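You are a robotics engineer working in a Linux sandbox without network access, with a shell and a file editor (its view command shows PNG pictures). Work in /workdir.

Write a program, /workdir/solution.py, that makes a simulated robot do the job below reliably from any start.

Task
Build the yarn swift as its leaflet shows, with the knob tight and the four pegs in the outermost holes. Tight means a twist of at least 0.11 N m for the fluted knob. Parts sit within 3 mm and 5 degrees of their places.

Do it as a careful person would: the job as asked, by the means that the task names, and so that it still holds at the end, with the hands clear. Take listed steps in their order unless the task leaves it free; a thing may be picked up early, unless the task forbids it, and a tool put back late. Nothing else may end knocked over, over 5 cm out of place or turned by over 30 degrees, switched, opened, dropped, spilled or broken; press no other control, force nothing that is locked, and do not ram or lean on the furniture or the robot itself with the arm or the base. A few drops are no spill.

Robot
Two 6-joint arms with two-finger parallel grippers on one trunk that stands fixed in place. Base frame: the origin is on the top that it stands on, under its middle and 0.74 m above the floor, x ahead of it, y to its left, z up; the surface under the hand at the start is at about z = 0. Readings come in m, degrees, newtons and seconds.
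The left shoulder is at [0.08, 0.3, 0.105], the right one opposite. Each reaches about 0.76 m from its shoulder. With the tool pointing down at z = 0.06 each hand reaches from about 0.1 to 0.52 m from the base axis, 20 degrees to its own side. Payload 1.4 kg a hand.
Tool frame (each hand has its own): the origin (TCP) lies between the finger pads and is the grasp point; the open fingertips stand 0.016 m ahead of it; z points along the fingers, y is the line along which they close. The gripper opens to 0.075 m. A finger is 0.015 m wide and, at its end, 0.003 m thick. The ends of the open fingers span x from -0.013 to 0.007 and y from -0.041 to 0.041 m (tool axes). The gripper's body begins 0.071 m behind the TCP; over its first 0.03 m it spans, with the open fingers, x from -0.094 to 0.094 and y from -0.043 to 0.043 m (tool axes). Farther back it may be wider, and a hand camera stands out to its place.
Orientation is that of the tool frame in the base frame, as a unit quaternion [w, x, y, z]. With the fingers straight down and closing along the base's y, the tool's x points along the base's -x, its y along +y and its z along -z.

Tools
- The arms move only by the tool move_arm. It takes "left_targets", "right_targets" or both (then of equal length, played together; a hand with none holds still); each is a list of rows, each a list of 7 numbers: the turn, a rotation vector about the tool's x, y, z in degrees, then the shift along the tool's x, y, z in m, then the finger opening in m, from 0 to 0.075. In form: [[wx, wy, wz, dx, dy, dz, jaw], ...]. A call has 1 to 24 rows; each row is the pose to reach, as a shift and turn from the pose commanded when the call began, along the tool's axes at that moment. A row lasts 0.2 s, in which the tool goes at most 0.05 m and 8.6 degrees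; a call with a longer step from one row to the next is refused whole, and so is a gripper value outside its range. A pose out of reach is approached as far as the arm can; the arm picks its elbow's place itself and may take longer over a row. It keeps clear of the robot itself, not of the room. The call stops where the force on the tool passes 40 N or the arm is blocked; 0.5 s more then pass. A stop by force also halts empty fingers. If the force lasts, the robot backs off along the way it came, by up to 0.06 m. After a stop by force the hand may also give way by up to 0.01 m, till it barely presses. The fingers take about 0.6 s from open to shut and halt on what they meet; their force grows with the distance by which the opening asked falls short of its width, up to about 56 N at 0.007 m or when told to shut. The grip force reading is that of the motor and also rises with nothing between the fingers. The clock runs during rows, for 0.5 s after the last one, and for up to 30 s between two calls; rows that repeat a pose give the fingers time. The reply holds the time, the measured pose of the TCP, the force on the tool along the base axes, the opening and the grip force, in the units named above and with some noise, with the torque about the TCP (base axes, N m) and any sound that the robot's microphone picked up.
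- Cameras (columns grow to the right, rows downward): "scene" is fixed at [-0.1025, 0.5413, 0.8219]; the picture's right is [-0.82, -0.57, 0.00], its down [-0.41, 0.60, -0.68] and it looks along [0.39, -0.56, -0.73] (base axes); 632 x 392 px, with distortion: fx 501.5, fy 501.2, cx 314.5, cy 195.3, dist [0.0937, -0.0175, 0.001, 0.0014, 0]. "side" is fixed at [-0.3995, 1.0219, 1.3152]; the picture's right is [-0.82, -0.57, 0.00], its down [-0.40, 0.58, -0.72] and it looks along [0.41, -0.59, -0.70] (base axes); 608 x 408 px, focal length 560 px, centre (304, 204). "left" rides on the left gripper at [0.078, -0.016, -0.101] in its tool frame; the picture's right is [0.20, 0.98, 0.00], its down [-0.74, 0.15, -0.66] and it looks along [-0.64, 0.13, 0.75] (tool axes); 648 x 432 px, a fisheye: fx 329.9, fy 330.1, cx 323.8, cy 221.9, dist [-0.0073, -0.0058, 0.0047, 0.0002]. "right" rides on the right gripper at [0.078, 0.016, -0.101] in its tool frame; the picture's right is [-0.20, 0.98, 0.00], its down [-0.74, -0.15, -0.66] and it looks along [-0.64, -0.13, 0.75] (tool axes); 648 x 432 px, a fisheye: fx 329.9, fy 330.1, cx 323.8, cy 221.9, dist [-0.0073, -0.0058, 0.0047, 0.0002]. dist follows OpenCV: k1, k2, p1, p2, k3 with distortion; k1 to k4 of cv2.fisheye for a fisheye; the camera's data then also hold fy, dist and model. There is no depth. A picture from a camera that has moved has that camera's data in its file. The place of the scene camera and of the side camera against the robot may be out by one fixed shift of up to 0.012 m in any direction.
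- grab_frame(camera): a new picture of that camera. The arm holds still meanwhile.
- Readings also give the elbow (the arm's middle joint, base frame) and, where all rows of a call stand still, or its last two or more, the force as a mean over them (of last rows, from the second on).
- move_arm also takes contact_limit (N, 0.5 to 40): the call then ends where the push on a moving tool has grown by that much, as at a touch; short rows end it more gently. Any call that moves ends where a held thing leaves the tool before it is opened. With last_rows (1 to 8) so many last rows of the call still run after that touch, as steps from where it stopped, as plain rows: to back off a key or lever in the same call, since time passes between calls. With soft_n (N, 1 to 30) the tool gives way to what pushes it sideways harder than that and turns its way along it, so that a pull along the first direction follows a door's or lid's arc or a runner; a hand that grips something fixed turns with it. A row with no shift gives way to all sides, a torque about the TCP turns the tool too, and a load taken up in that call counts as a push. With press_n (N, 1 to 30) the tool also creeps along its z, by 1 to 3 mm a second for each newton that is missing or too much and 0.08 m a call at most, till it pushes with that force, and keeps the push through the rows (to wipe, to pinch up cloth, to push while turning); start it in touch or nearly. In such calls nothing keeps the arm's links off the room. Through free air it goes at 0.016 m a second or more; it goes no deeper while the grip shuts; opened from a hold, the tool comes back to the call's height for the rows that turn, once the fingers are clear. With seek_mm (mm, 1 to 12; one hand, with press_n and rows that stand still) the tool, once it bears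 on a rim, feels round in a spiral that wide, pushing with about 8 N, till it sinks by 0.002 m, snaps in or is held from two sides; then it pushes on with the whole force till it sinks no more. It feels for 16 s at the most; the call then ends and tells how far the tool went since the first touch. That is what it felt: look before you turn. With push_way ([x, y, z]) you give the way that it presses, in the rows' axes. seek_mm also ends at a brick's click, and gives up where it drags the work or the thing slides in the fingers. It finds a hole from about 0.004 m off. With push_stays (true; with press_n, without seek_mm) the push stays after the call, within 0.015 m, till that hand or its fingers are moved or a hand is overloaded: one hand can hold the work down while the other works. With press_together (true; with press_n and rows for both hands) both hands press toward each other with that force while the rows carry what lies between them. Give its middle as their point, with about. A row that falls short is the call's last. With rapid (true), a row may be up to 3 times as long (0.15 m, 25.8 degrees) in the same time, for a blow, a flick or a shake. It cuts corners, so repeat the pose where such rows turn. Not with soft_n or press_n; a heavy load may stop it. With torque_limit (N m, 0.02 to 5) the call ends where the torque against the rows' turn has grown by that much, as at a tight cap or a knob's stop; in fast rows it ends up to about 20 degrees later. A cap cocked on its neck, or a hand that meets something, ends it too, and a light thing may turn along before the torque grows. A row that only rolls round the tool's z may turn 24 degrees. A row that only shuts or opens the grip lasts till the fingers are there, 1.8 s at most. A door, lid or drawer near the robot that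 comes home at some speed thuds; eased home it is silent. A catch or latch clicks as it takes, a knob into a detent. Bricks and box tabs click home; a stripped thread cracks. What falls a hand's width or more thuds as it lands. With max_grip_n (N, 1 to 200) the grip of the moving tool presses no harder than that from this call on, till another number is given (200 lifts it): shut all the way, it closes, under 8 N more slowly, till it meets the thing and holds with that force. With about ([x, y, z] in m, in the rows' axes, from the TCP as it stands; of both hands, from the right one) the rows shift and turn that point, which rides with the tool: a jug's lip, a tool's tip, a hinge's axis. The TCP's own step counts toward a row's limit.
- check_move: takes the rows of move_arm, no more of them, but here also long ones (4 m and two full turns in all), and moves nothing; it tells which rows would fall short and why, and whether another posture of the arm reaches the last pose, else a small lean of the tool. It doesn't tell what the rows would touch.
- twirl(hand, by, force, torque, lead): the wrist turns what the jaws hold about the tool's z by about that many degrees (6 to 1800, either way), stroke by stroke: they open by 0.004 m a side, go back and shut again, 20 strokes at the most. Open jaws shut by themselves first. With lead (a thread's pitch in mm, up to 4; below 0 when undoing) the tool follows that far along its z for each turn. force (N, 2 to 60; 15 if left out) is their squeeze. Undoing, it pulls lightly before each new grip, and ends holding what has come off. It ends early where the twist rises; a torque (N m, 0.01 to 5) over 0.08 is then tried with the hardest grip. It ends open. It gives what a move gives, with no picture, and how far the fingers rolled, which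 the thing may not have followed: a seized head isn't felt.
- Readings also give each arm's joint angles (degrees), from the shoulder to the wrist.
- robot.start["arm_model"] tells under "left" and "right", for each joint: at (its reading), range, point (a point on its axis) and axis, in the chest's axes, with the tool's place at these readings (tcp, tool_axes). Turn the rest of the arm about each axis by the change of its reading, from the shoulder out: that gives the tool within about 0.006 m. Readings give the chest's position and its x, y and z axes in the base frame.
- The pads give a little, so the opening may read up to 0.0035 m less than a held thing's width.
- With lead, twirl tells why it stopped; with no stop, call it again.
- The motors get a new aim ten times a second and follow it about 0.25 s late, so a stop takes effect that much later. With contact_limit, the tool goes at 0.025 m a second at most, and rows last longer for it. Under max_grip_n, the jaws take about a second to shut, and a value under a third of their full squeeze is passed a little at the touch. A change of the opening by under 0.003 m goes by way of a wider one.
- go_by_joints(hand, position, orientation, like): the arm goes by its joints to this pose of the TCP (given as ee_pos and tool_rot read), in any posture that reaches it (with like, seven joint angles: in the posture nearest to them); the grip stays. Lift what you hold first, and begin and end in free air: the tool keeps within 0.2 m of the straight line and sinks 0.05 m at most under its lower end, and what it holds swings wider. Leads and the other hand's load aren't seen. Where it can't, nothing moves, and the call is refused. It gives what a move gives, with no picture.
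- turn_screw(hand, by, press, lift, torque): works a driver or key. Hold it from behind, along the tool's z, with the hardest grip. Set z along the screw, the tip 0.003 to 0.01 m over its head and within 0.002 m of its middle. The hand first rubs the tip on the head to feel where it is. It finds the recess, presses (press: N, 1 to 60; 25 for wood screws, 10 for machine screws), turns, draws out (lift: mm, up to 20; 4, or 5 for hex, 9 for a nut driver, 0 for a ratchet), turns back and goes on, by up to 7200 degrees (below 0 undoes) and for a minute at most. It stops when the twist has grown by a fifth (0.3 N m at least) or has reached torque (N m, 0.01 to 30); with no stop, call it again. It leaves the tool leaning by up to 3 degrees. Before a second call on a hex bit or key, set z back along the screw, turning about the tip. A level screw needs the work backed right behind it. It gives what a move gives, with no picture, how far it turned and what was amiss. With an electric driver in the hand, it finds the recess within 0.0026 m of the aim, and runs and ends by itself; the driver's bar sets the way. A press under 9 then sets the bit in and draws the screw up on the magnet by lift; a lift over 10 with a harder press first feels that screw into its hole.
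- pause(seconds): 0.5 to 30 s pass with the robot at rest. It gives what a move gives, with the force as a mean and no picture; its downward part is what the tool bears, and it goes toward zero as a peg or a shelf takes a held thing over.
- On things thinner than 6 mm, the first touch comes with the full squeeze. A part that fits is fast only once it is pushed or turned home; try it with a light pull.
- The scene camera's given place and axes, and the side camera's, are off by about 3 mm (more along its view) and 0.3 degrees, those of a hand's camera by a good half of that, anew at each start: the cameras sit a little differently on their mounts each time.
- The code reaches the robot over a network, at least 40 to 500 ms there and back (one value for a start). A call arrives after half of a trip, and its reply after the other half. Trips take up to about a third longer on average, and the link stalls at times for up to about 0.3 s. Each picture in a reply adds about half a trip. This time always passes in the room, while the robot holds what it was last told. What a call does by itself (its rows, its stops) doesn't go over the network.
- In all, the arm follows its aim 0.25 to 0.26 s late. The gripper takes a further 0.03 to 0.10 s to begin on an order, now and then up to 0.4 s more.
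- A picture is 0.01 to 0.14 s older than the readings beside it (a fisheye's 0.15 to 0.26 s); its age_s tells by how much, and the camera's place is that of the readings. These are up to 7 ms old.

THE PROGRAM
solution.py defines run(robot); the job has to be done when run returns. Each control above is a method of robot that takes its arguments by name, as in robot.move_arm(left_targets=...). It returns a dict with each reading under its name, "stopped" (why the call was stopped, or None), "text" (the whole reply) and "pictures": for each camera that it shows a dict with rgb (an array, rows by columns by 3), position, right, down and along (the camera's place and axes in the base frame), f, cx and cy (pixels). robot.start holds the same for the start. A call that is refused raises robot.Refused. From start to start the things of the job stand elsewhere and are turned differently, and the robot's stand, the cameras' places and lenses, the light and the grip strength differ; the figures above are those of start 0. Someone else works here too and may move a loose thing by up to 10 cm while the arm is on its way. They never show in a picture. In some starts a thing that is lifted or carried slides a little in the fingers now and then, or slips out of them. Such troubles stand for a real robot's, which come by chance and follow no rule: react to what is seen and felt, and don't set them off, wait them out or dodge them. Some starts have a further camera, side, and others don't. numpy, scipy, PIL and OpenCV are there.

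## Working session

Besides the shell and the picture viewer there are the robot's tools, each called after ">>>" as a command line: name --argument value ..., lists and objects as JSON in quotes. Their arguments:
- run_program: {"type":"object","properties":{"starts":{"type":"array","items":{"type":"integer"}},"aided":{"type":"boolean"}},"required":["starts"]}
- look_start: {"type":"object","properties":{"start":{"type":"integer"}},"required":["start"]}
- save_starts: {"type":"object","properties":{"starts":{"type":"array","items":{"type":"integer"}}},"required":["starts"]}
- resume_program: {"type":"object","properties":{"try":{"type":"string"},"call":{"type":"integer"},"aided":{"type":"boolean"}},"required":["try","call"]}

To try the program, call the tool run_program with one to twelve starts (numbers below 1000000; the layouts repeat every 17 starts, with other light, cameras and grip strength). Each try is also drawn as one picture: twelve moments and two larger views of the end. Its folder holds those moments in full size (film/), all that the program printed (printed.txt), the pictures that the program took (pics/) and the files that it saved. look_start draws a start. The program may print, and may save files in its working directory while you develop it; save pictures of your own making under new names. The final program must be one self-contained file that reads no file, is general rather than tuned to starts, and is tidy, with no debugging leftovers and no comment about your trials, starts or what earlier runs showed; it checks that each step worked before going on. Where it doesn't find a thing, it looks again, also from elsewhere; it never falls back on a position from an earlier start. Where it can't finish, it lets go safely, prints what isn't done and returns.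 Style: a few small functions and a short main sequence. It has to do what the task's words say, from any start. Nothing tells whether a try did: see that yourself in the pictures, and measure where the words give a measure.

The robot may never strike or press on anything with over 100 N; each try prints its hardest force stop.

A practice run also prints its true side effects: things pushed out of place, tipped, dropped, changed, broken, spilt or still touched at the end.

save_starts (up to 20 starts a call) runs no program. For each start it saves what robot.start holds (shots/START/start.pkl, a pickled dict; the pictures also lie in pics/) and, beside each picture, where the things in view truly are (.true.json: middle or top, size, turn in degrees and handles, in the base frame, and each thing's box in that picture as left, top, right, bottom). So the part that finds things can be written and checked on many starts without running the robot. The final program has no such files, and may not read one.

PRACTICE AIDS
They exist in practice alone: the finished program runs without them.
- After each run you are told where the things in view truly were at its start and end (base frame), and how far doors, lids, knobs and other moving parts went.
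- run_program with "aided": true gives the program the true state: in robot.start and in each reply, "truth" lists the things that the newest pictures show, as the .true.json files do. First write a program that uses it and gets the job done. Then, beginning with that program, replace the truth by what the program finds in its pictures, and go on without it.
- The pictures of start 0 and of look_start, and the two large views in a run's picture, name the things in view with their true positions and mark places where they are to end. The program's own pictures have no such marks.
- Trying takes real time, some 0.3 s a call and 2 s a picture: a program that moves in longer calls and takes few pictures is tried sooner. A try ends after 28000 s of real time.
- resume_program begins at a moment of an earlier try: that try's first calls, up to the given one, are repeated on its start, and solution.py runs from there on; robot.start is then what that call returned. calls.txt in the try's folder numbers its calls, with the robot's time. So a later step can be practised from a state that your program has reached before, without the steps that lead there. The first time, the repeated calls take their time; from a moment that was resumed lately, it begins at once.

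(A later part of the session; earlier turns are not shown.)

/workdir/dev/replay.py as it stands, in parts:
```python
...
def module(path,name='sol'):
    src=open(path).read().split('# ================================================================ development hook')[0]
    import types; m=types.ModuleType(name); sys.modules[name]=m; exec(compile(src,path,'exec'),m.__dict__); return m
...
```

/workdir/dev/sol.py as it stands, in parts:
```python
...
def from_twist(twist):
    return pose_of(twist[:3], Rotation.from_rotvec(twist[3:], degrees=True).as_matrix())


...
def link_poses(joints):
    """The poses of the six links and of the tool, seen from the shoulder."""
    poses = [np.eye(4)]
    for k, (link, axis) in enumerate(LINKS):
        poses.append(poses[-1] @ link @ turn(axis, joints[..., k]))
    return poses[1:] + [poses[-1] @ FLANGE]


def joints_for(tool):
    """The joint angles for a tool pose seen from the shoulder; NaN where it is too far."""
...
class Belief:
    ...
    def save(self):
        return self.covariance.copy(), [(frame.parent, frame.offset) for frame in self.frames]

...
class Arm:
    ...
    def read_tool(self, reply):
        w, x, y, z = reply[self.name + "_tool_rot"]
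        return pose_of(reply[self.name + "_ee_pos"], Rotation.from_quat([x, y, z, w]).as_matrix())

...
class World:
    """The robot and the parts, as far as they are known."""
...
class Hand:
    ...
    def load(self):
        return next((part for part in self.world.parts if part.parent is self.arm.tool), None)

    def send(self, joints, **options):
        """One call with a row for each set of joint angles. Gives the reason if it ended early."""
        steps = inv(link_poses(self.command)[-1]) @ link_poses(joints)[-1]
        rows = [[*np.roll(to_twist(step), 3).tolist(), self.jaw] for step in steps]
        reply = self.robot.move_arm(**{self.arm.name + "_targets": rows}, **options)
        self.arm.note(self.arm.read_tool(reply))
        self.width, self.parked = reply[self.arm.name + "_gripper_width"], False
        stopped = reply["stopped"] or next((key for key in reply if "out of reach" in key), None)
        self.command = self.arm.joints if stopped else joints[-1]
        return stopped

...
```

```bash
cd /workdir/dev; cat replay.py t_show.py; ls ../runs | tail -5; ls ../runs/019_start48; sed -n '195,260p' ../runs/019_start48/trace.txt | cut -c1-220
```

```text
"""Replays a logged run with the code that made it; keeps a snapshot of the world before each look."""
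import sys,glob,pickle,os,importlib.util,copy
sys.path.insert(0,'/workdir/dev')
import numpy as np, cv2
from PIL import Image
from vis import save,grid,crop
np.set_printoptions(precision=4,suppress=True,linewidth=200)
def module(path,name='sol'):
    src=open(path).read().split('# ================================================================ development hook')[0]
    import types; m=types.ModuleType(name); sys.modules[name]=m; exec(compile(src,path,'exec'),m.__dict__); return m
class Done(BaseException): pass
class Robot:
    class Refused(Exception): pass
    def __init__(s,run,stop=10**9):
        s.run=run; s.start,s.log=pickle.load(open(run+'/log.pkl','rb')); s.n=0; s.stop=stop
        s.pics=sorted(f for f in glob.glob(run+'/pics/*.png') if not os.path.basename(f).startswith('000')); s.k=0
    def _do(s,name):
        if s.n>=min(len(s.log),s.stop): raise Done
        m,kw,r=s.log[s.n]; s.n+=1
        if m!=name: print('desync at',s.n); raise Done
        if name=='grab_frame':
            r=copy.deepcopy(r)
            for c in r['pictures']: r['pictures'][c]['rgb']=np.array(Image.open(s.pics[s.k]).convert('RGB')); s.k+=1
            s.reply=r
        return r
    def move_arm(s,**kw): return s._do('move_arm')
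    def grab_frame(s,**kw): return s._do('grab_frame')
def snapshots(run,version,stop=10**9):
    """call number -> pickled (world, arm name, picture, jaw, table tone, truth), just before the picture is digested"""
    m=module(version); R=Robot(run,stop); S={}; snap=m.Hand.snap
    def snap2(h):
        tone=h.table_tone; v=snap(h); room,h.world.room=h.world.room,None
        S[R.n]=pickle.dumps((h.world,h.arm.name,R.pics[R.k-1],{k:x for k,x in R.reply['pictures'][h.arm.name].items() if k!='rgb'},h.width,tone,R.reply.get('truth'))); h.world.room=room; return v
    m.Hand.snap=snap2
    try: m.run(R)
    except Done: pass
    pickle.dump(S,open(run+'/snaps.pkl','wb')); return S
def state(run,n,m):
    W,name,f,pic,jaw,tone,truth=pickle.loads(pickle.load(open(run+'/snaps.pkl','rb'))[n])
    for p in W.parts: p.become(p.kind)
    pic['rgb']=np.array(Image.open(f).convert('RGB')); arm=[a for a in W.arms if a.name==name][0]
    return W,m.View(arm,pic,jaw,tone),pic['rgb'],truth
def draw(view,rgb,traces,k=2):
    im=cv2.resize(rgb,None,fx=k,fy=k,interpolation=cv2.INTER_CUBIC)
    edge=cv2.morphologyEx(np.uint8(cv2.resize(view.clear,None,fx=k,fy=k)<0.5),cv2.MORPH_GRADIENT,np.ones((2,2)))>0; im[edge]=(0,255,255)
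    for t in traces:
        for u,a,f in zip(t.pixels,t.agrees(),t.found):
            cv2.circle(im,tuple(int(v) for v in np.round(((u+0.5)*k-0.5)*8)),10 if k>1 else 5,(0,255,0) if a else (255,255,0) if f else (255,0,0),-1,cv2.LINE_AA,3)
    return im
if __name__=='__main__':
    print(len(snapshots(sys.argv[1],sys.argv[2],int(sys.argv[3]) if len(sys.argv)>3 else 10**9)))
from replay import *
m=module('sol.py'); run=glob.glob('/workdir/runs/'+sys.argv[1]+'*')[0]; ims=[]; k=float(sys.argv[3]) if len(sys.argv)>3 else 1
for n in eval(sys.argv[2]):
    W,v,rgb,truth=state(run,n,m); T=m.digest(W.belief,v,W.known(),W.known()); im=draw(v,rgb,T,k)
    if len(sys.argv)>4: x0,y0,x1,y1=[int(k*a) for a in eval(sys.argv[4])]; im=im[y0:y1,x0:x1].copy()
    cv2.putText(im,str(n),(5,20),0,0.7,(255,0,255),2); ims.append(im)
save('/tmp/s.png',grid(ims,2))
018_start30
018_start31
018_start32
018_start33
019_start48
calls.txt
film
film.png
log.pkl
pics
printed.txt
snaps.pkl
solution.py
trace.txt
186   328 === PUT washer right [304.3 -142.2 68.1] posture [31.84 0.29 0.08 -31.18 -3.17 0.13]
187   333 r put>travel 10 tcp [303.2 -149.8 105.2] lag [-0.1 1.4 0.6 -3.1 0.8 0.7] miss [-6.7 -5.1 -5.5] w 34.3 
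188   333   LOOK put>watch ok foo100/40 low99/114 upp98/40 blo66/40 spa0/5 was*56/69 kno100/40 peg93/47 foot err [1.7 1.6 0.3] tilt 0.1/0 washer err [-5.1 3.5 7.5] tilt 2.0/5 lower arm err [1.4 1.3 -1.0] tilt 0.8/0 yaw -
189   336 r put>settle 4 tcp [303.4 -148.9 105.6] lag [-0.0 1.5 0.6 -3.0 0.6 0.8] miss [-6.4 -4.7 -4.9] w 34.3 
190   338 r put>settle 4 tcp [304.5 -147.5 105.7] lag [-0.1 0.9 0.1 -3.7 1.0 0.2] miss [-5.3 -3.3 -4.8] w 34.3 
191   339 r put>settle 4 tcp [311.1 -141.9 105.0] lag [-0.2 0.4 -0.2 -2.1 0.6 -0.1] miss [1.4 2.3 -5.5] w 34.3 
192   341 r put>settle 3 tcp [316.0 -140.0 105.8] lag [-0.2 -0.1 -0.2 -0.4 0.4 -0.3] miss [6.2 4.3 -4.7] w 34.3 
193   342 r put>settle 3 tcp [313.5 -141.3 108.9] lag [-0.2 -0.3 0.0 0.2 0.2 -0.3] miss [3.7 2.9 -1.6] w 34.3 
194   342   LOOK put>watch ok foo100/40 low100/114 upp82/48 blo71/40 was*44/69 kno100/40 peg95/46 foot err [1.4 1.2 0.3] tilt 0.1/0 washer err [-4.9 3.6 6.9] tilt 0.6/3 lower arm err [1.3 1.0 -0.9] tilt 0.6/0 yaw -0.1
195   345 r put>settle 3 tcp [310.8 -143.1 104.7] lag [-0.2 -0.1 0.5 -0.1 -0.0 -0.1] miss [1.4 1.5 2.2] w 34.3 
196   346 r put>settle 3 tcp [310.5 -143.5 104.6] lag [-0.2 0.3 0.5 0.2 -0.2 -0.1] miss [1.1 1.1 2.2] w 34.3 
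197   348 r put>settle 3 tcp [310.4 -143.6 104.6] lag [-0.2 0.5 0.7 0.2 -0.3 -0.0] miss [1.0 1.0 2.2] w 34.3 
198   349 r put>settle 3 tcp [310.2 -143.6 104.0] lag [-0.2 0.8 0.6 0.5 -0.5 -0.1] miss [0.8 1.0 1.6] w 34.3 
199   350 r put>settle 3 tcp [310.0 -143.7 103.9] lag [-0.2 1.0 0.7 0.6 -0.6 -0.1] miss [0.6 0.9 1.5] w 34.3 
200   350   LOOK put>inspect_grip ok foo100/40 low99/115 upp100/40 blo69/40 spa0/4 was*46/69 kno100/40 peg96/48 washer err [-4.1 3.4 7.1] tilt 2.1/3
201   353 r put>settle 3 tcp [310.3 -143.4 104.1] lag [-0.3 1.3 0.8 0.8 -0.3 -0.4] miss [1.4 1.0 1.4] w 34.3 
202   354 r put>settle 3 tcp [310.5 -143.8 104.4] lag [-0.2 1.2 1.2 0.7 -0.4 -0.5] miss [1.5 0.5 1.7] w 34.3 
203   356 r put>settle 3 tcp [310.0 -143.6 104.3] lag [-0.2 1.4 1.3 0.7 -0.5 -0.5] miss [1.0 0.7 1.6] w 34.3 
204   357 r put>settle 3 tcp [310.0 -144.1 104.2] lag [-0.1 1.5 1.5 0.8 -0.6 -0.4] miss [1.0 0.2 1.5] w 34.3 
205   358 r put>settle 3 tcp [309.6 -143.7 104.2] lag [-0.2 1.6 1.7 0.6 -0.7 -0.4] miss [0.6 0.6 1.5] w 34.3 
206   360 r put 4 tcp [309.7 -143.5 103.3] lag [-0.1 3.1 2.9 -0.4 -0.9 -0.3] miss [0.8 0.8 12.5] w 34.3 
207   362 r put 4 tcp [308.8 -144.1 104.6] lag [-0.2 0.8 1.0 1.3 -0.8 -0.2] miss [-0.2 0.3 -6.2] w 34.3 
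207   362 === PUT washer right [304.4 -141.8 68.4] posture [31.92 0.29 0.08 -76.90 -5.51 -0.83]
208   367 r put>travel 20 tcp [289.8 -153.5 106.3] lag [-0.2 1.5 0.1 -1.7 -0.4 -0.0] miss [-15.5 -6.8 -4.6] w 34.3 
209   367   LOOK put>watch ok foo100/40 low99/113 upp83/48 was*64/68 foot err [2.0 1.2 0.4] tilt 0.1/0 washer err [-0.8 6.9 6.8] tilt 5.5/8 lower arm err [1.8 1.0 -0.9] tilt 0.9/0 yaw -0.4
210   370 r put>settle 6 tcp [289.4 -153.0 106.4] lag [-0.1 0.8 0.7 -2.7 -1.0 0.1] miss [-17.3 -6.3 -5.0] w 34.3 
211   372 r put>settle 5 tcp [303.6 -148.2 105.1] lag [-0.2 0.2 0.2 -2.1 -0.7 0.1] miss [-3.1 -1.4 -6.3] w 34.3 
212   373 r put>settle 3 tcp [312.7 -145.6 106.0] lag [-0.1 -0.1 -0.2 -0.2 -0.4 -0.2] miss [6.1 1.1 -5.3] w 34.3 
213   375 r put>settle 3 tcp [308.8 -147.0 109.0] lag [-0.1 -0.2 -0.3 0.2 -0.1 0.0] miss [2.2 -0.3 -2.3] w 34.3 
214   376 r put>settle 3 tcp [308.0 -146.8 111.2] lag [-0.2 -0.3 -0.1 0.1 0.3 -0.5] miss [1.4 -0.1 -0.1] w 34.3 
215   376   LOOK put>watch ok foo100/40 low99/114 upp85/47 spa0/4 was*60/68 foot err [1.0 1.8 0.4] tilt 0.1/0 washer err [-2.1 6.7 6.4] tilt 0.4/4 lower arm err [0.7 1.5 -0.9] tilt 1.2/0 yaw -0.2
216   379 r put>settle 3 tcp [306.0 -146.5 104.8] lag [0.0 -0.3 0.2 -0.2 -0.0 0.0] miss [0.4 -0.5 1.1] w 34.3 
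217   380 r put>settle 3 tcp [305.7 -146.0 104.3] lag [-0.1 -0.4 0.3 -0.3 0.1 0.1] miss [0.1 0.0 0.6] w 34.3 
218   380   LOOK put>inspect_grip ok foo98/40 low99/114 upp99/40 was*69/68 washer err [-2.2 6.9 5.9] tilt 0.5/4
219   382 r put>settle 3 tcp [305.3 -145.9 104.9] lag [0.0 0.2 -0.3 0.2 -0.0 -0.0] miss [-0.4 -0.3 0.9] w 34.3 
220   384 r put>settle 3 tcp [305.2 -145.4 104.5] lag [-0.1 0.3 -0.3 0.1 -0.0 -0.2] miss [-0.5 0.3 0.5] w 34.3 
221   385 r put>settle 3 tcp [305.5 -145.3 104.4] lag [-0.1 0.4 -0.3 0.1 0.0 -0.4] miss [-0.2 0.4 0.4] w 34.3 
222   386 r put>settle 3 tcp [305.6 -145.6 104.4] lag [-0.1 0.5 -0.3 0.1 0.0 -0.5] miss [-0.1 0.1 0.4] w 34.3 
223   388 r put 4 tcp [305.2 -145.0 103.8] lag [0.1 1.3 1.3 -1.7 -0.6 0.0] miss [-0.4 0.6 11.7] w 34.3 
224   390 r put 4 tcp [305.4 -145.7 111.3] lag [-0.1 0.4 -0.5 0.3 -0.1 -0.4] miss [-0.2 -0.1 -0.7] w 34.3 
224   390 === PUT washer right [304.1 -141.1 68.4] posture [32.23 0.29 0.08 -90.64 -4.61 0.30]
225   395 r put>travel 20 tcp [304.9 -146.6 111.5] lag [0.0 0.2 -0.2 0.1 0.1 -0.3] miss [0.5 -0.8 -0.6] w 34.3 
226   395   LOOK put>watch ok foo100/40 low99/107 upp99/40 was*60/68 kno100/10 foot err [1.4 1.6 0.4] tilt 0.1/0 washer err [-0.8 6.7 5.6] tilt 0.6/5 lower arm err [1.1 1.4 -0.9] tilt 1.4/0 yaw -0.2
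227   397 r put>settle 3 tcp [304.9 -147.1 111.3] lag [-0.1 0.1 -0.2 -0.1 0.4 -0.4] miss [0.3 -1.0 -1.0] w 34.3 
228   398 r put>settle 3 tcp [304.4 -145.8 111.7] lag [-0.2 -0.0 -0.1 -0.1 0.2 -0.1] miss [-0.2 0.3 -0.6] w 34.3 
229   398   LOOK put>watch ok foo100/40 low99/111 upp100/40 was*60/68 kno100/8 foot err [1.7 1.3 0.4] tilt 0.1/0 washer err [-0.2 6.9 5.8] tilt 0.5/5 lower arm err [1.4 1.1 -1.0] tilt 1.3/0 yaw -0.2
230   401 r put>settle 3 tcp [305.1 -145.8 105.5] lag [-0.1 0.1 0.2 -0.3 0.0 -0.1] miss [0.2 0.5 1.1] w 34.3 
231   402 r put>settle 3 tcp [305.0 -146.0 104.7] lag [-0.0 0.1 0.1 -0.1 -0.2 0.2] miss [0.1 0.4 0.3] w 34.3 
232   402   LOOK put>inspect_grip ok foo100/40 low99/112 upp98/40 was*64/68 kno100/7 washer err [0.2 6.8 5.2] tilt 0.2/5
233   404 r put>settle 3 tcp [304.9 -145.8 104.7] lag [-0.1 0.4 -0.2 0.2 -0.0 -0.2] miss [-0.1 0.4 0.1] w 34.3 
234   406 r put 4 tcp [304.4 -143.4 94.1] lag [-0.2 0.5 -0.2 0.2 -0.7 -0.3] miss [-0.6 2.8 1.5] w 34.3 
235   408 r put 6 tcp [304.4 -142.7 84.7] lag [-0.2 0.8 1.3 -1.5 -0.9 -0.1] miss [-0.6 3.4 9.1] w 34.3 
236   410 r put 5 tcp [303.9 -145.4 109.6] lag [-0.1 0.1 -0.7 0.4 -0.2 -0.2] miss [-1.1 0.8 -2.9] w 34.3 
236   410 === PUT washer right [304.8 -141.6 68.4] posture [32.27 0.29 0.08 -105.47 -4.69 0.33]
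237   412 r put>travel 6 tcp [304.3 -145.8 111.0] lag [-0.1 -0.1 -0.1 0.1 0.1 -0.1] miss [0.4 0.3 -1.6] w 34.3 
238   412   LOOK put>watch ok foo98/40 low98/40 upp96/57 was*58/68 kno100/24 foot err [1.9 1.1 0.4] tilt 0.1/0 washer err [1.6 6.4 4.7] tilt 1.1/5 lower arm err [1.7 0.9 -1.0] tilt 1.5/0 yaw -0.2
239   414 r put>settle 3 tcp [304.5 -145.5 111.0] lag [-0.2 -0.2 0.0 0.0 0.1 -0.1] miss [0.4 0.6 -1.8] w 34.3 
240   415 r put>settle 3 tcp [304.6 -146.3 112.1] lag [-0.1 -0.3 0.0 0.1 0.1 0.0] miss [0.5 -0.2 -0.6] w 34.2 
241   415   LOOK put>watch ok foo98/40 low99/40 upp96/51 spa0/4 was*58/68 kno100/23 foot err [2.0 1.0 0.4] tilt 0.1/0 washer err [1.7 6.2 4.6] tilt 0.5/5 lower arm err [1.8 0.8 -1.0] tilt 1.5/0 yaw -0.3
242   417 r put>settle 3 tcp [303.4 -146.4 105.6] lag [-0.2 -0.0 -0.0 -0.2 0.2 -0.3] miss [-0.8 -0.4 0.4] w 34.2 
243   419 r put>settle 3 tcp [303.9 -146.1 105.5] lag [-0.2 0.1 -0.0 -0.2 0.1 -0.5] miss [-0.3 -0.1 0.4] w 34.2 
244   419   LOOK put>inspect_grip ok foo100/40 low99/40 upp97/51 spa0/4 was*61/68 kno100/17 washer err [1.1 6.3 3.8] tilt 0.2/6
245   421 r put>settle 3 tcp [303.9 -145.6 105.2] lag [-0.1 0.2 -0.3 0.1 -0.0 -0.1] miss [-0.3 0.2 0.0] w 34.2 
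246   422 r put 4 tcp [304.6 -143.1 96.3] lag [-0.2 0.1 0.4 -0.3 -0.5 -0.1] miss [0.5 2.7 3.0] w 34.2 
247   424 r put 6 tcp [304.7 -142.6 84.8] lag [-0.2 0.6 1.1 -1.1 -0.8 -0.1] miss [0.6 3.1 8.6] w 34.2 
248   426 r put 5 tcp [303.5 -144.6 111.8] lag [-0.3 -0.1 -0.4 0.2 -0.1 -0.2] miss [-0.7 1.3 -1.5] w 34.2 
```

View /workdir/start0/pics/000_scene.png

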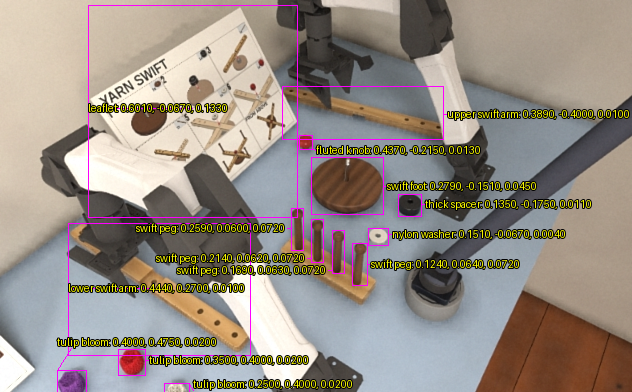

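```bash
cd /workdir/dev; export OMP_NUM_THREADS=1 OPENBLAS_NUM_THREADS=1; grep -n "LOOK" ../runs/019_start48/trace.txt | sed -n '30,42p' | cut -c1-200; python -c "
import pickle
print(sorted(pickle.load(open('../runs/019_start48/snaps.pkl','rb'))))"; python t_show.py 019 "[174,185,188,200]" 3 "(200,170,450,340)"
```

```text
160:156   281   LOOK put>watch ok foo97/40 low99/111 upp78/50 blo100/25 spa0/5 was*20/68 kno100/40 foot err [1.4 1.6 1.0] tilt 0.2/0 washer err [-0.9 1.1 -1.0] tilt 0.5/1 lower arm err [1.5 1.2 -0.4] 
164:160   286   LOOK put>watch ok foo100/40 low99/111 upp87/48 blo100/31 spa0/5 was*38/68 kno100/40 foot err [1.5 1.3 1.0] tilt 0.2/0 washer err [-0.3 1.7 -0.9] tilt 0.5/0 lower arm err [1.4 0.9 -0.5]
166:162   289   LOOK put>inspect_grip NOT SEEN foo98/40 low99/111 upp97/40 blo100/34 spa0/5 was*40/68 kno97/40 washer err [-1.3 1.6 -1.2] tilt 0.5/0
167:163   289   LOOK put>inspect_grip NOT SEEN foo98/40 low99/111 upp96/40 blo100/34 spa0/5 was*44/68 kno95/40 washer err [-1.4 1.6 -1.2] tilt 0.5/0
170:165   294   LOOK put>watch ok foo98/40 low99/124 upp97/64 was*51/69 kno100/34 foot err [1.8 1.4 1.0] tilt 0.2/0 washer err [-4.5 7.0 9.4] tilt 4.9/1 lower arm err [1.6 0.9 -0.5] tilt 1.1/0 yaw 0.6
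174:169   300   LOOK put>watch ok foo100/40 low99/125 upp86/62 was*66/69 kno100/37 foot err [1.6 1.6 1.0] tilt 0.2/0 washer err [-4.2 6.1 7.7] tilt 2.2/4 lower arm err [1.3 1.1 -0.5] tilt 1.3/0 yaw 0.
180:175   307   LOOK put>inspect_grip ok foo100/40 low99/127 upp100/53 was*65/69 kno96/32 washer err [-4.0 6.6 8.4] tilt 0.7/4
190:184   324   LOOK put>watch NOT SEEN foo0/40 low8/109 upp96/40 blo88/36 spa0/4 was*54/69 kno100/40 foot err [29.3 -19.1 1.0] tilt 0.2/0 washer err [-5.4 2.3 7.8] tilt 0.9/4 lower arm err [29.2 -19.
193:186   328   LOOK put>watch>search ok foo0/40 low0/91 upp71/81 blo68/40 was*32/68 kno100/40 peg100/61 peg100/64 peg83/44 peg0/6 washer err [-6.7 -0.5 6.4] tilt 13.3/10
197:188   333   LOOK put>watch ok foo100/40 low99/114 upp98/40 blo66/40 spa0/5 was*56/69 kno100/40 peg93/47 foot err [1.7 1.6 0.3] tilt 0.1/0 washer err [-5.1 3.5 7.5] tilt 2.0/5 lower arm err [1.4 1.
203:194   342   LOOK put>watch ok foo100/40 low100/114 upp82/48 blo71/40 was*44/69 kno100/40 peg95/46 foot err [1.4 1.2 0.3] tilt 0.1/0 washer err [-4.9 3.6 6.9] tilt 0.6/3 lower arm err [1.3 1.0 -0.9
209:200   350   LOOK put>inspect_grip ok foo100/40 low99/115 upp100/40 blo69/40 spa0/4 was*46/69 kno100/40 peg96/48 washer err [-4.1 3.4 7.1] tilt 2.1/3
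219:209   367   LOOK put>watch ok foo100/40 low99/113 upp83/48 was*64/68 foot err [2.0 1.2 0.4] tilt 0.1/0 washer err [-0.8 6.9 6.8] tilt 5.5/8 lower arm err [1.8 1.0 -0.9] tilt 0.9/0 yaw -0.4
[4, 6, 8, 10, 12, 14, 17, 19, 21, 23, 25, 27, 31, 33, 39, 41, 44, 47, 54, 56, 58, 67, 70, 76, 82, 83, 93, 98, 101, 112, 114, 117, 125, 128, 132, 135, 142, 144, 147, 152, 153, 156, 160, 162, 163, 165, 169, 175, 184, 186, 188, 194, 200]Traceback (most recent call last):
  File "/workdir/dev/t_show.py", line 4, in <module>
    W,v,rgb,truth=state(run,n,m); T=m.digest(W.belief,v,W.known(),W.known()); im=draw(v,rgb,T,k)
                  ~~~~~^^^^^^^^^
  File "/workdir/dev/replay.py", line 39, in state
    W,name,f,pic,jaw,tone,truth=pickle.loads(pickle.load(open(run+'/snaps.pkl','rb'))[n])
                                             ~~~~~~~~~~~~~~~~~~~~~~~~~~~~~~~~~~~~~~~~^^^
KeyError: 174
```

```bash
cd /workdir/dev; export OMP_NUM_THREADS=1 OPENBLAS_NUM_THREADS=1; python t_show.py 019 "[147,152,153,156,160,162]" 3 "(220,170,440,320)"
```

```text
(no output)
```

View /tmp/s.png

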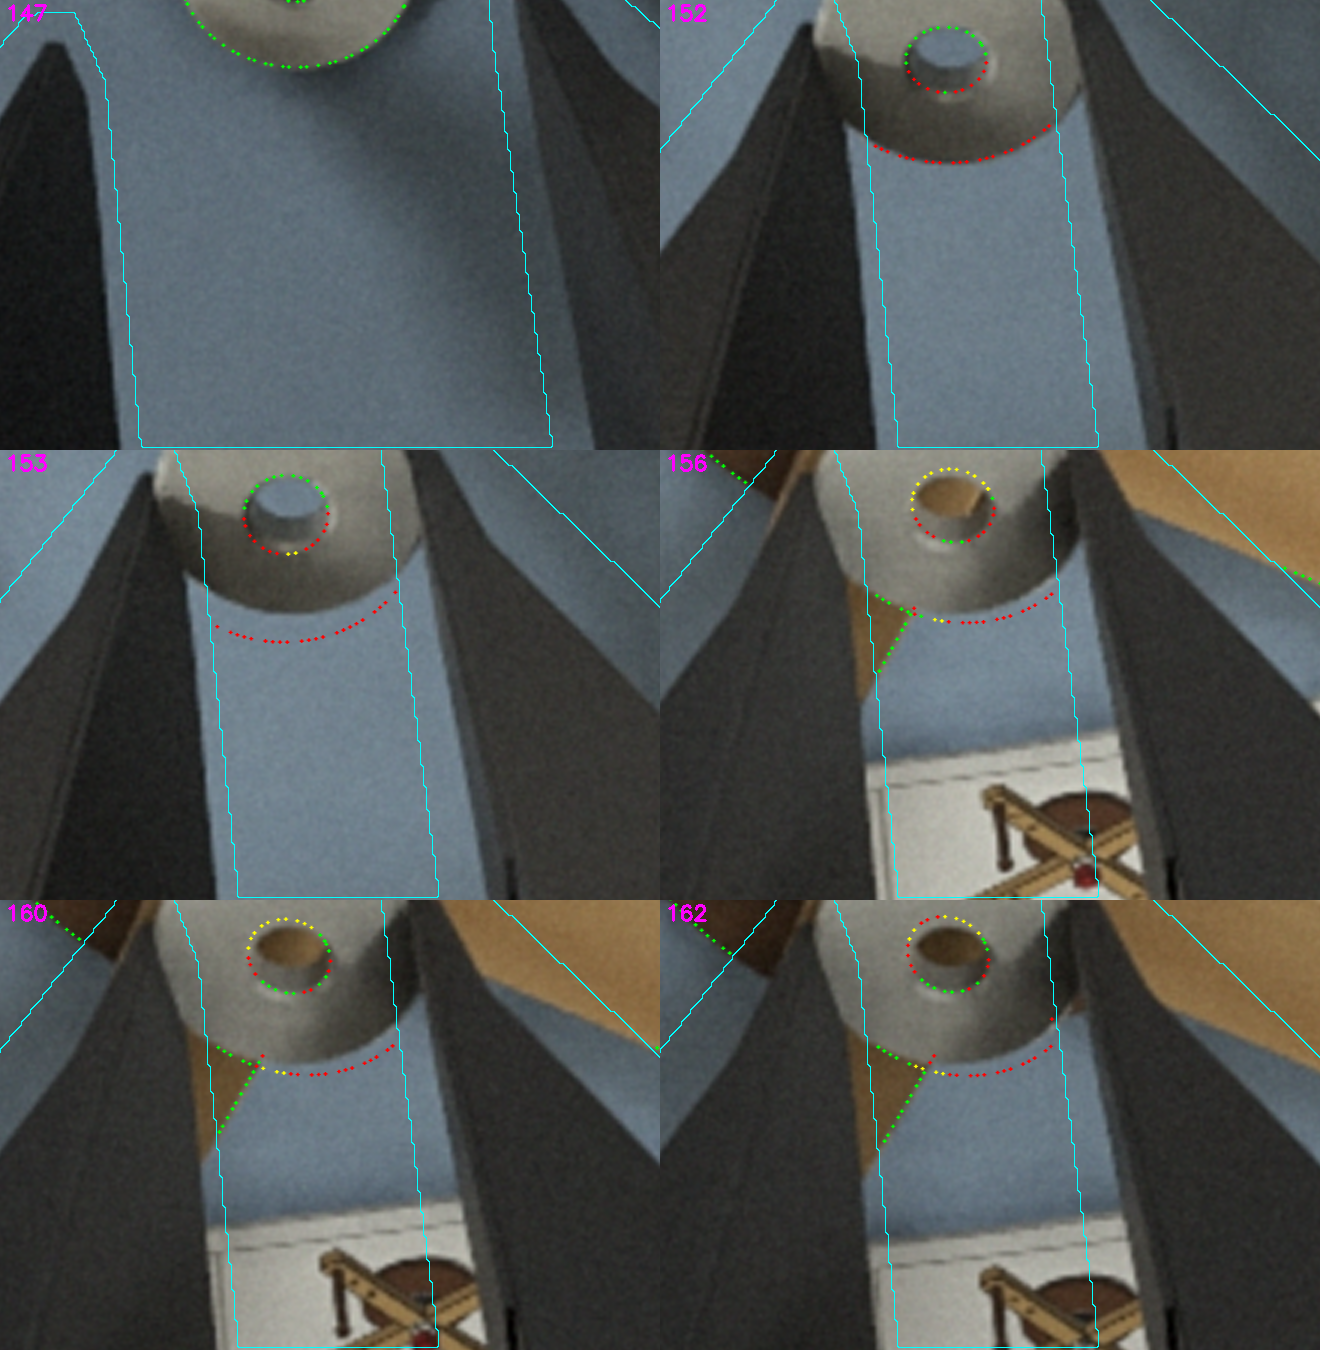

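```bash
cd /workdir/dev; export OMP_NUM_THREADS=1 OPENBLAS_NUM_THREADS=1; grep -n "LOOK" ../runs/019_start48/trace.txt | sed -n '1,29p' | cut -d: -f2 | cut -c1-170; python t_show.py 019 "[44,47,54,56]" 2 "(160,60,490,340)"
```

```text
 31    76   LOOK pick>watch ok foo85/40 low86/57 upp98/60 blo100/40 spa84/40 peg89/58 peg100/40 peg82/17 spacer err [0.2 0.0 -0.0] tilt 0.0/0
 33    78   LOOK pick>watch ok foo25/40 low75/60 upp93/60 blo100/40 spa85/40 peg97/48 peg83/36 spacer err [0.5 0.4 -0.1] tilt 0.0/0
 39    87   LOOK pick>inspect_grip ok foo96/40 low78/62 upp100/60 blo100/40 spa*98/40 peg91/57 peg98/40 peg77/18 spacer err [0.8 0.5 -0.6] tilt 1.2/0
 41    92   LOOK put>watch ok foo100/40 low93/56 upp88/59 blo100/40 spa*100/40 was100/46 kno100/40 peg92/50 peg65/29 foot err [1.3 0.6 0.2] tilt 0.1/0 spacer err [0.9 -0.
 44    96   LOOK put>watch ok foo100/40 low93/58 upp89/59 blo100/40 spa*100/40 was100/46 kno100/40 peg91/53 peg70/30 foot err [1.3 0.7 0.3] tilt 0.1/0 spacer err [0.8 0.4
 47    99   LOOK put>inspect_grip ok foo100/40 low92/51 upp89/59 blo100/40 spa*100/40 was97/46 kno100/40 peg94/49 peg65/26 spacer err [1.5 0.2 0.1] tilt 0.3/2
 54   111   LOOK put>check_seat ok foo100/40 low91/55 upp86/59 blo100/40 spa54/40 was97/46 kno100/40 peg94/57 peg76/38 spacer err [1.1 -0.1 -1.5] tilt 0.1/0
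 56   118   LOOK pick>watch ok foo53/40 low92/80 upp52/48 blo100/40 spa77/9 was70/20 lower arm err [0.3 -0.6 -0.1] tilt 0.1/0 yaw 0.1
 58   121   LOOK pick>watch ok foo55/40 low70/80 upp45/48 blo100/32 spa100/7 was75/20 lower arm err [0.7 -0.8 -0.1] tilt 0.1/0 yaw 0.1
 67   134   LOOK pick>inspect_grip ok foo55/40 low*69/118 upp51/48 blo100/40 spa70/10 was75/20 lower arm err [-0.2 0.4 0.1] tilt 2.0/1 yaw -0.2
 70   143   LOOK put>watch ok foo95/40 low*33/109 blo100/40 spa41/17 was100/51 kno16/6 peg92/61 peg99/62 peg97/52 peg100/25 foot err [1.1 1.4 0.8] tilt 0.1/0 lower arm er
 76   152   LOOK put>watch ok foo100/40 low*39/110 blo98/40 spa34/23 was96/51 kno0/8 peg99/62 peg99/61 peg100/50 peg100/19 foot err [1.0 1.5 0.8] tilt 0.1/0 lower arm err
 82   160   LOOK put>inspect_grip NOT SEEN foo93/40 low*29/107 blo100/40 spa33/21 was100/52 kno33/6 peg93/62 peg96/61 peg97/49 peg100/12 lower arm err [1.5 -0.1 10.8] til
 83   160   LOOK put>inspect_grip ok foo93/40 low*68/96 blo100/40 spa31/19 was98/52 kno0/5 peg92/62 peg95/61 peg97/49 peg100/12 lower arm err [-2.9 3.4 7.1] tilt 3.7/7 ya
 93   178   LOOK put>watch ok foo100/40 low*23/108 blo100/40 spa51/37 was100/52 peg90/61 peg96/62 peg100/40 foot err [0.9 0.7 0.8] tilt 0.1/0 lower arm err [-3.7 3.2 1.4]
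 98   185   LOOK put>watch ok foo100/40 low*65/86 blo100/40 spa41/24 was100/52 kno30/10 peg92/61 peg97/61 peg97/48 peg100/7 foot err [1.4 0.5 0.8] tilt 0.1/0 lower arm er
101   190   LOOK put>inspect_grip ok foo100/40 low*65/85 blo98/40 spa47/21 was100/52 kno46/15 peg93/61 peg98/62 peg100/47 peg100/19 lower arm err [-0.4 0.9 3.9] tilt 0.4/
112   206   LOOK put>check_seat ok foo95/40 low85/76 blo99/40 spa57/28 was100/52 peg95/61 peg90/61 peg97/49 peg100/16 lower arm err [0.9 -0.2 -0.3] tilt 0.1/0 yaw 0.4
114   211   LOOK pick>watch ok upp99/98 was97/55 upper arm err [2.2 0.0 -0.1] tilt 0.1/0 yaw -0.5
117   215   LOOK pick>watch ok upp95/102 was95/56 upper arm err [2.3 -0.3 -0.1] tilt 0.1/0 yaw -0.5
125   226   LOOK pick>inspect_grip ok upp*89/86 was100/55 upper arm err [0.8 0.2 1.1] tilt 0.5/0 yaw 0.3
128   236   LOOK put>watch ok foo98/40 low99/117 upp*90/86 kno97/40 foot err [1.1 1.5 0.8] tilt 0.1/0 upper arm err [0.2 1.6 0.9] tilt 0.8/1 yaw 0.3 lower arm err [0.9 0.
132   241   LOOK put>watch ok foo100/40 low99/116 upp*91/86 kno97/40 foot err [1.2 1.2 0.8] tilt 0.1/0 upper arm err [0.4 1.5 1.4] tilt 0.8/1 yaw -0.4 lower arm err [1.0 
135   244   LOOK put>inspect_grip ok foo98/40 low99/117 upp*94/86 kno100/40 upper arm err [0.3 1.2 0.8] tilt 1.4/2 yaw 0.5
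142   255   LOOK put>check_seat ok foo100/40 low99/116 upp91/85 was100/42 kno100/40 upper arm err [0.9 0.6 -0.5] tilt 0.2/0 yaw -0.2
144   260   LOOK pick>watch ok foo77/40 low95/72 upp95/139 was91/60 kno96/40 washer err [2.0 0.9 -0.3] tilt 0.1/0
147   263   LOOK pick>watch ok foo86/36 low96/60 upp80/154 was88/63 kno88/36 washer err [1.9 0.9 -0.2] tilt 0.1/0
152   270   LOOK pick>inspect_grip NOT SEEN foo80/40 low97/70 upp96/139 was*30/66 kno98/40 washer err [3.2 3.7 0.1] tilt 0.7/1
153   270   LOOK pick>inspect_grip NOT SEEN foo84/40 low96/70 upp96/139 was*26/69 kno94/40 washer err [3.2 3.9 0.1] tilt 0.7/1
```

View /tmp/s.png

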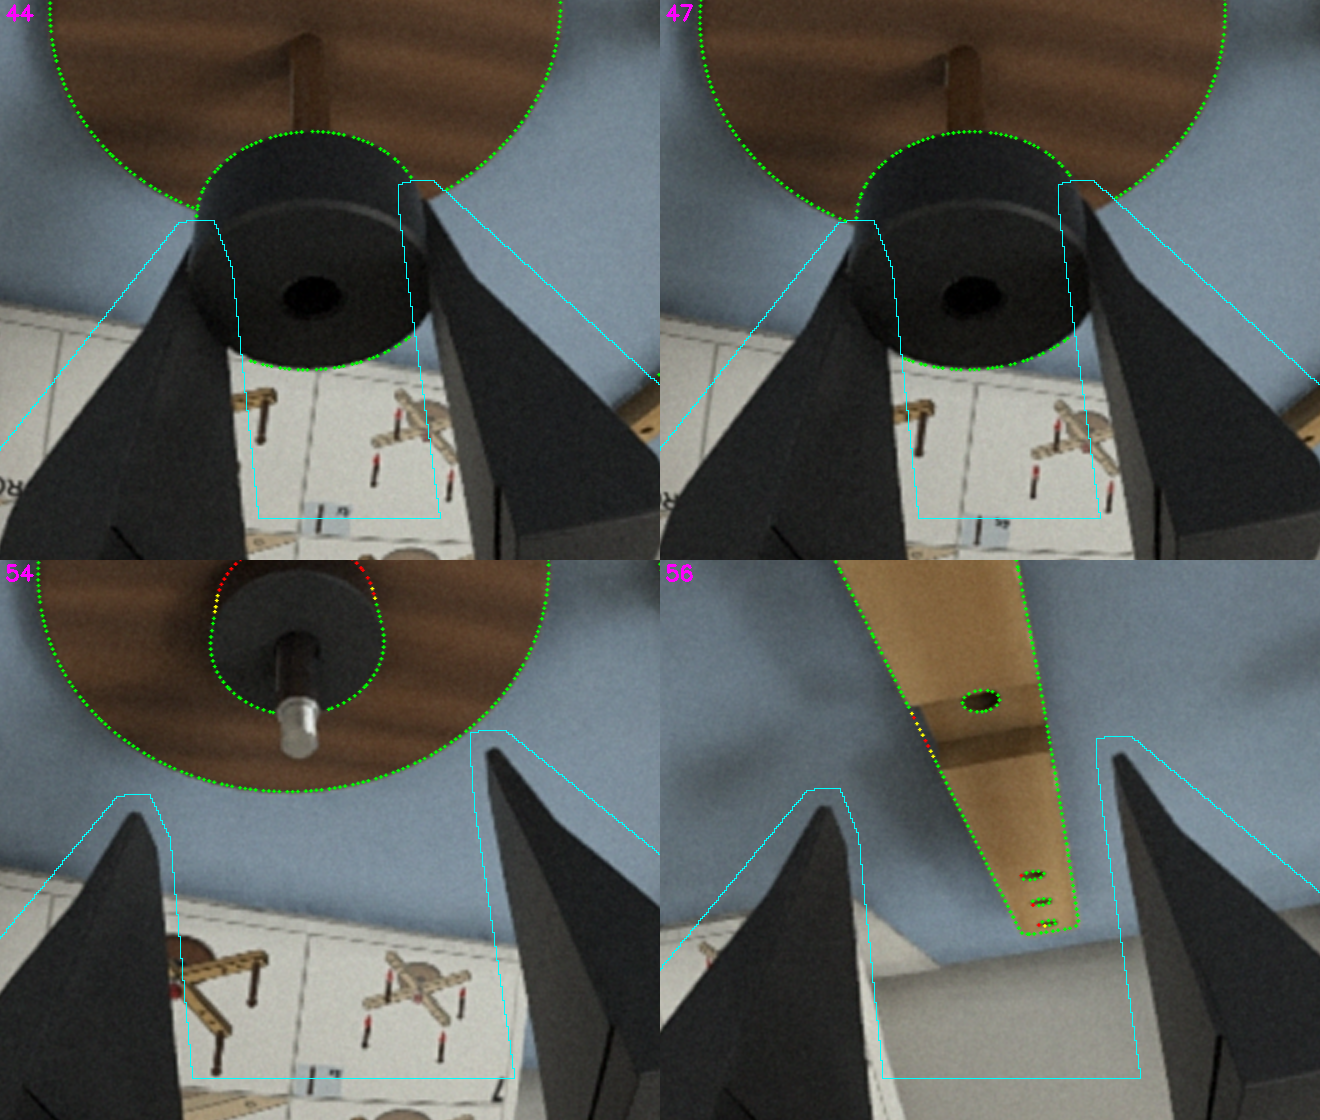

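```bash
cd /workdir/dev; export OMP_NUM_THREADS=1 OPENBLAS_NUM_THREADS=1; cat > t_fr.py <<'EOF'
from replay import *
import re
m=module('sol.py'); run=glob.glob('/workdir/runs/'+sys.argv[1]+'*')[0]
st,log=pickle.load(open(run+'/log.pkl','rb')); W=m.World(st)
last=int(sys.argv[2]) if len(sys.argv)>2 else 10**9
cmd={a.name:a.joints for a in W.arms}; q=dict(cmd); D=[]
for n,(name,kw,r) in enumerate(log[:last]):
    if name!='move_arm': continue
    for a in W.arms:
        if a.name+'_targets' in kw:
            rows=kw[a.name+'_targets']; C=m.link_poses(cmd[a.name])[-1]
            J=np.array([m.joints_for(C@m.from_twist(np.roll(row[:6],3))) for row in rows])
            now=m.joints_for(np.linalg.inv(a.stand)@a.read_tool(r))
            D.append((n+1,a.side,*(J[-1]-q[a.name]),*(J[-1]-now),*(now-q[a.name]),*now,len(rows),np.abs(J[-1]-J[max(-3,-len(J))]).max()))
            cmd[a.name]=now if r['stopped'] else J[-1]; q[a.name]=now
D=np.array(D); np.save('/tmp/fr.npy',D)
D=D[D[:,-1]<1e-6]
im=np.full((600,1200,3),255,np.uint8)
for j in range(6):
    ox,oy=200+400*(j%3),150+300*(j//3); cv2.line(im,(ox-190,oy),(ox+190,oy),(180,)*3); cv2.line(im,(ox,oy-140),(ox,oy+140),(180,)*3)
    for y in (-1,-0.5,0.5,1): cv2.line(im,(ox-190,int(oy-130*y)),(ox+190,int(oy-130*y)),(230,)*3)
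    for x in (-10,-3,-1,1,3,10): X=int(ox+35*np.arcsinh(x/0.3)); cv2.line(im,(X,oy-140),(X,oy+140),(230,)*3)
    for d in D: cv2.circle(im,(int(ox+35*np.arcsinh(d[2+j]/0.3)),int(oy-130*np.clip(d[8+j],-1.1,1.1))),2,(255,0,0) if d[1]>0 else (0,0,255),-1)
    cv2.putText(im,'J%d'%(j+1),(ox-190,oy-120),0,0.6,(0,0,0))
save('/tmp/s.png',im)
EOF
python t_fr.py 019 160
```

```text
(no output)
```

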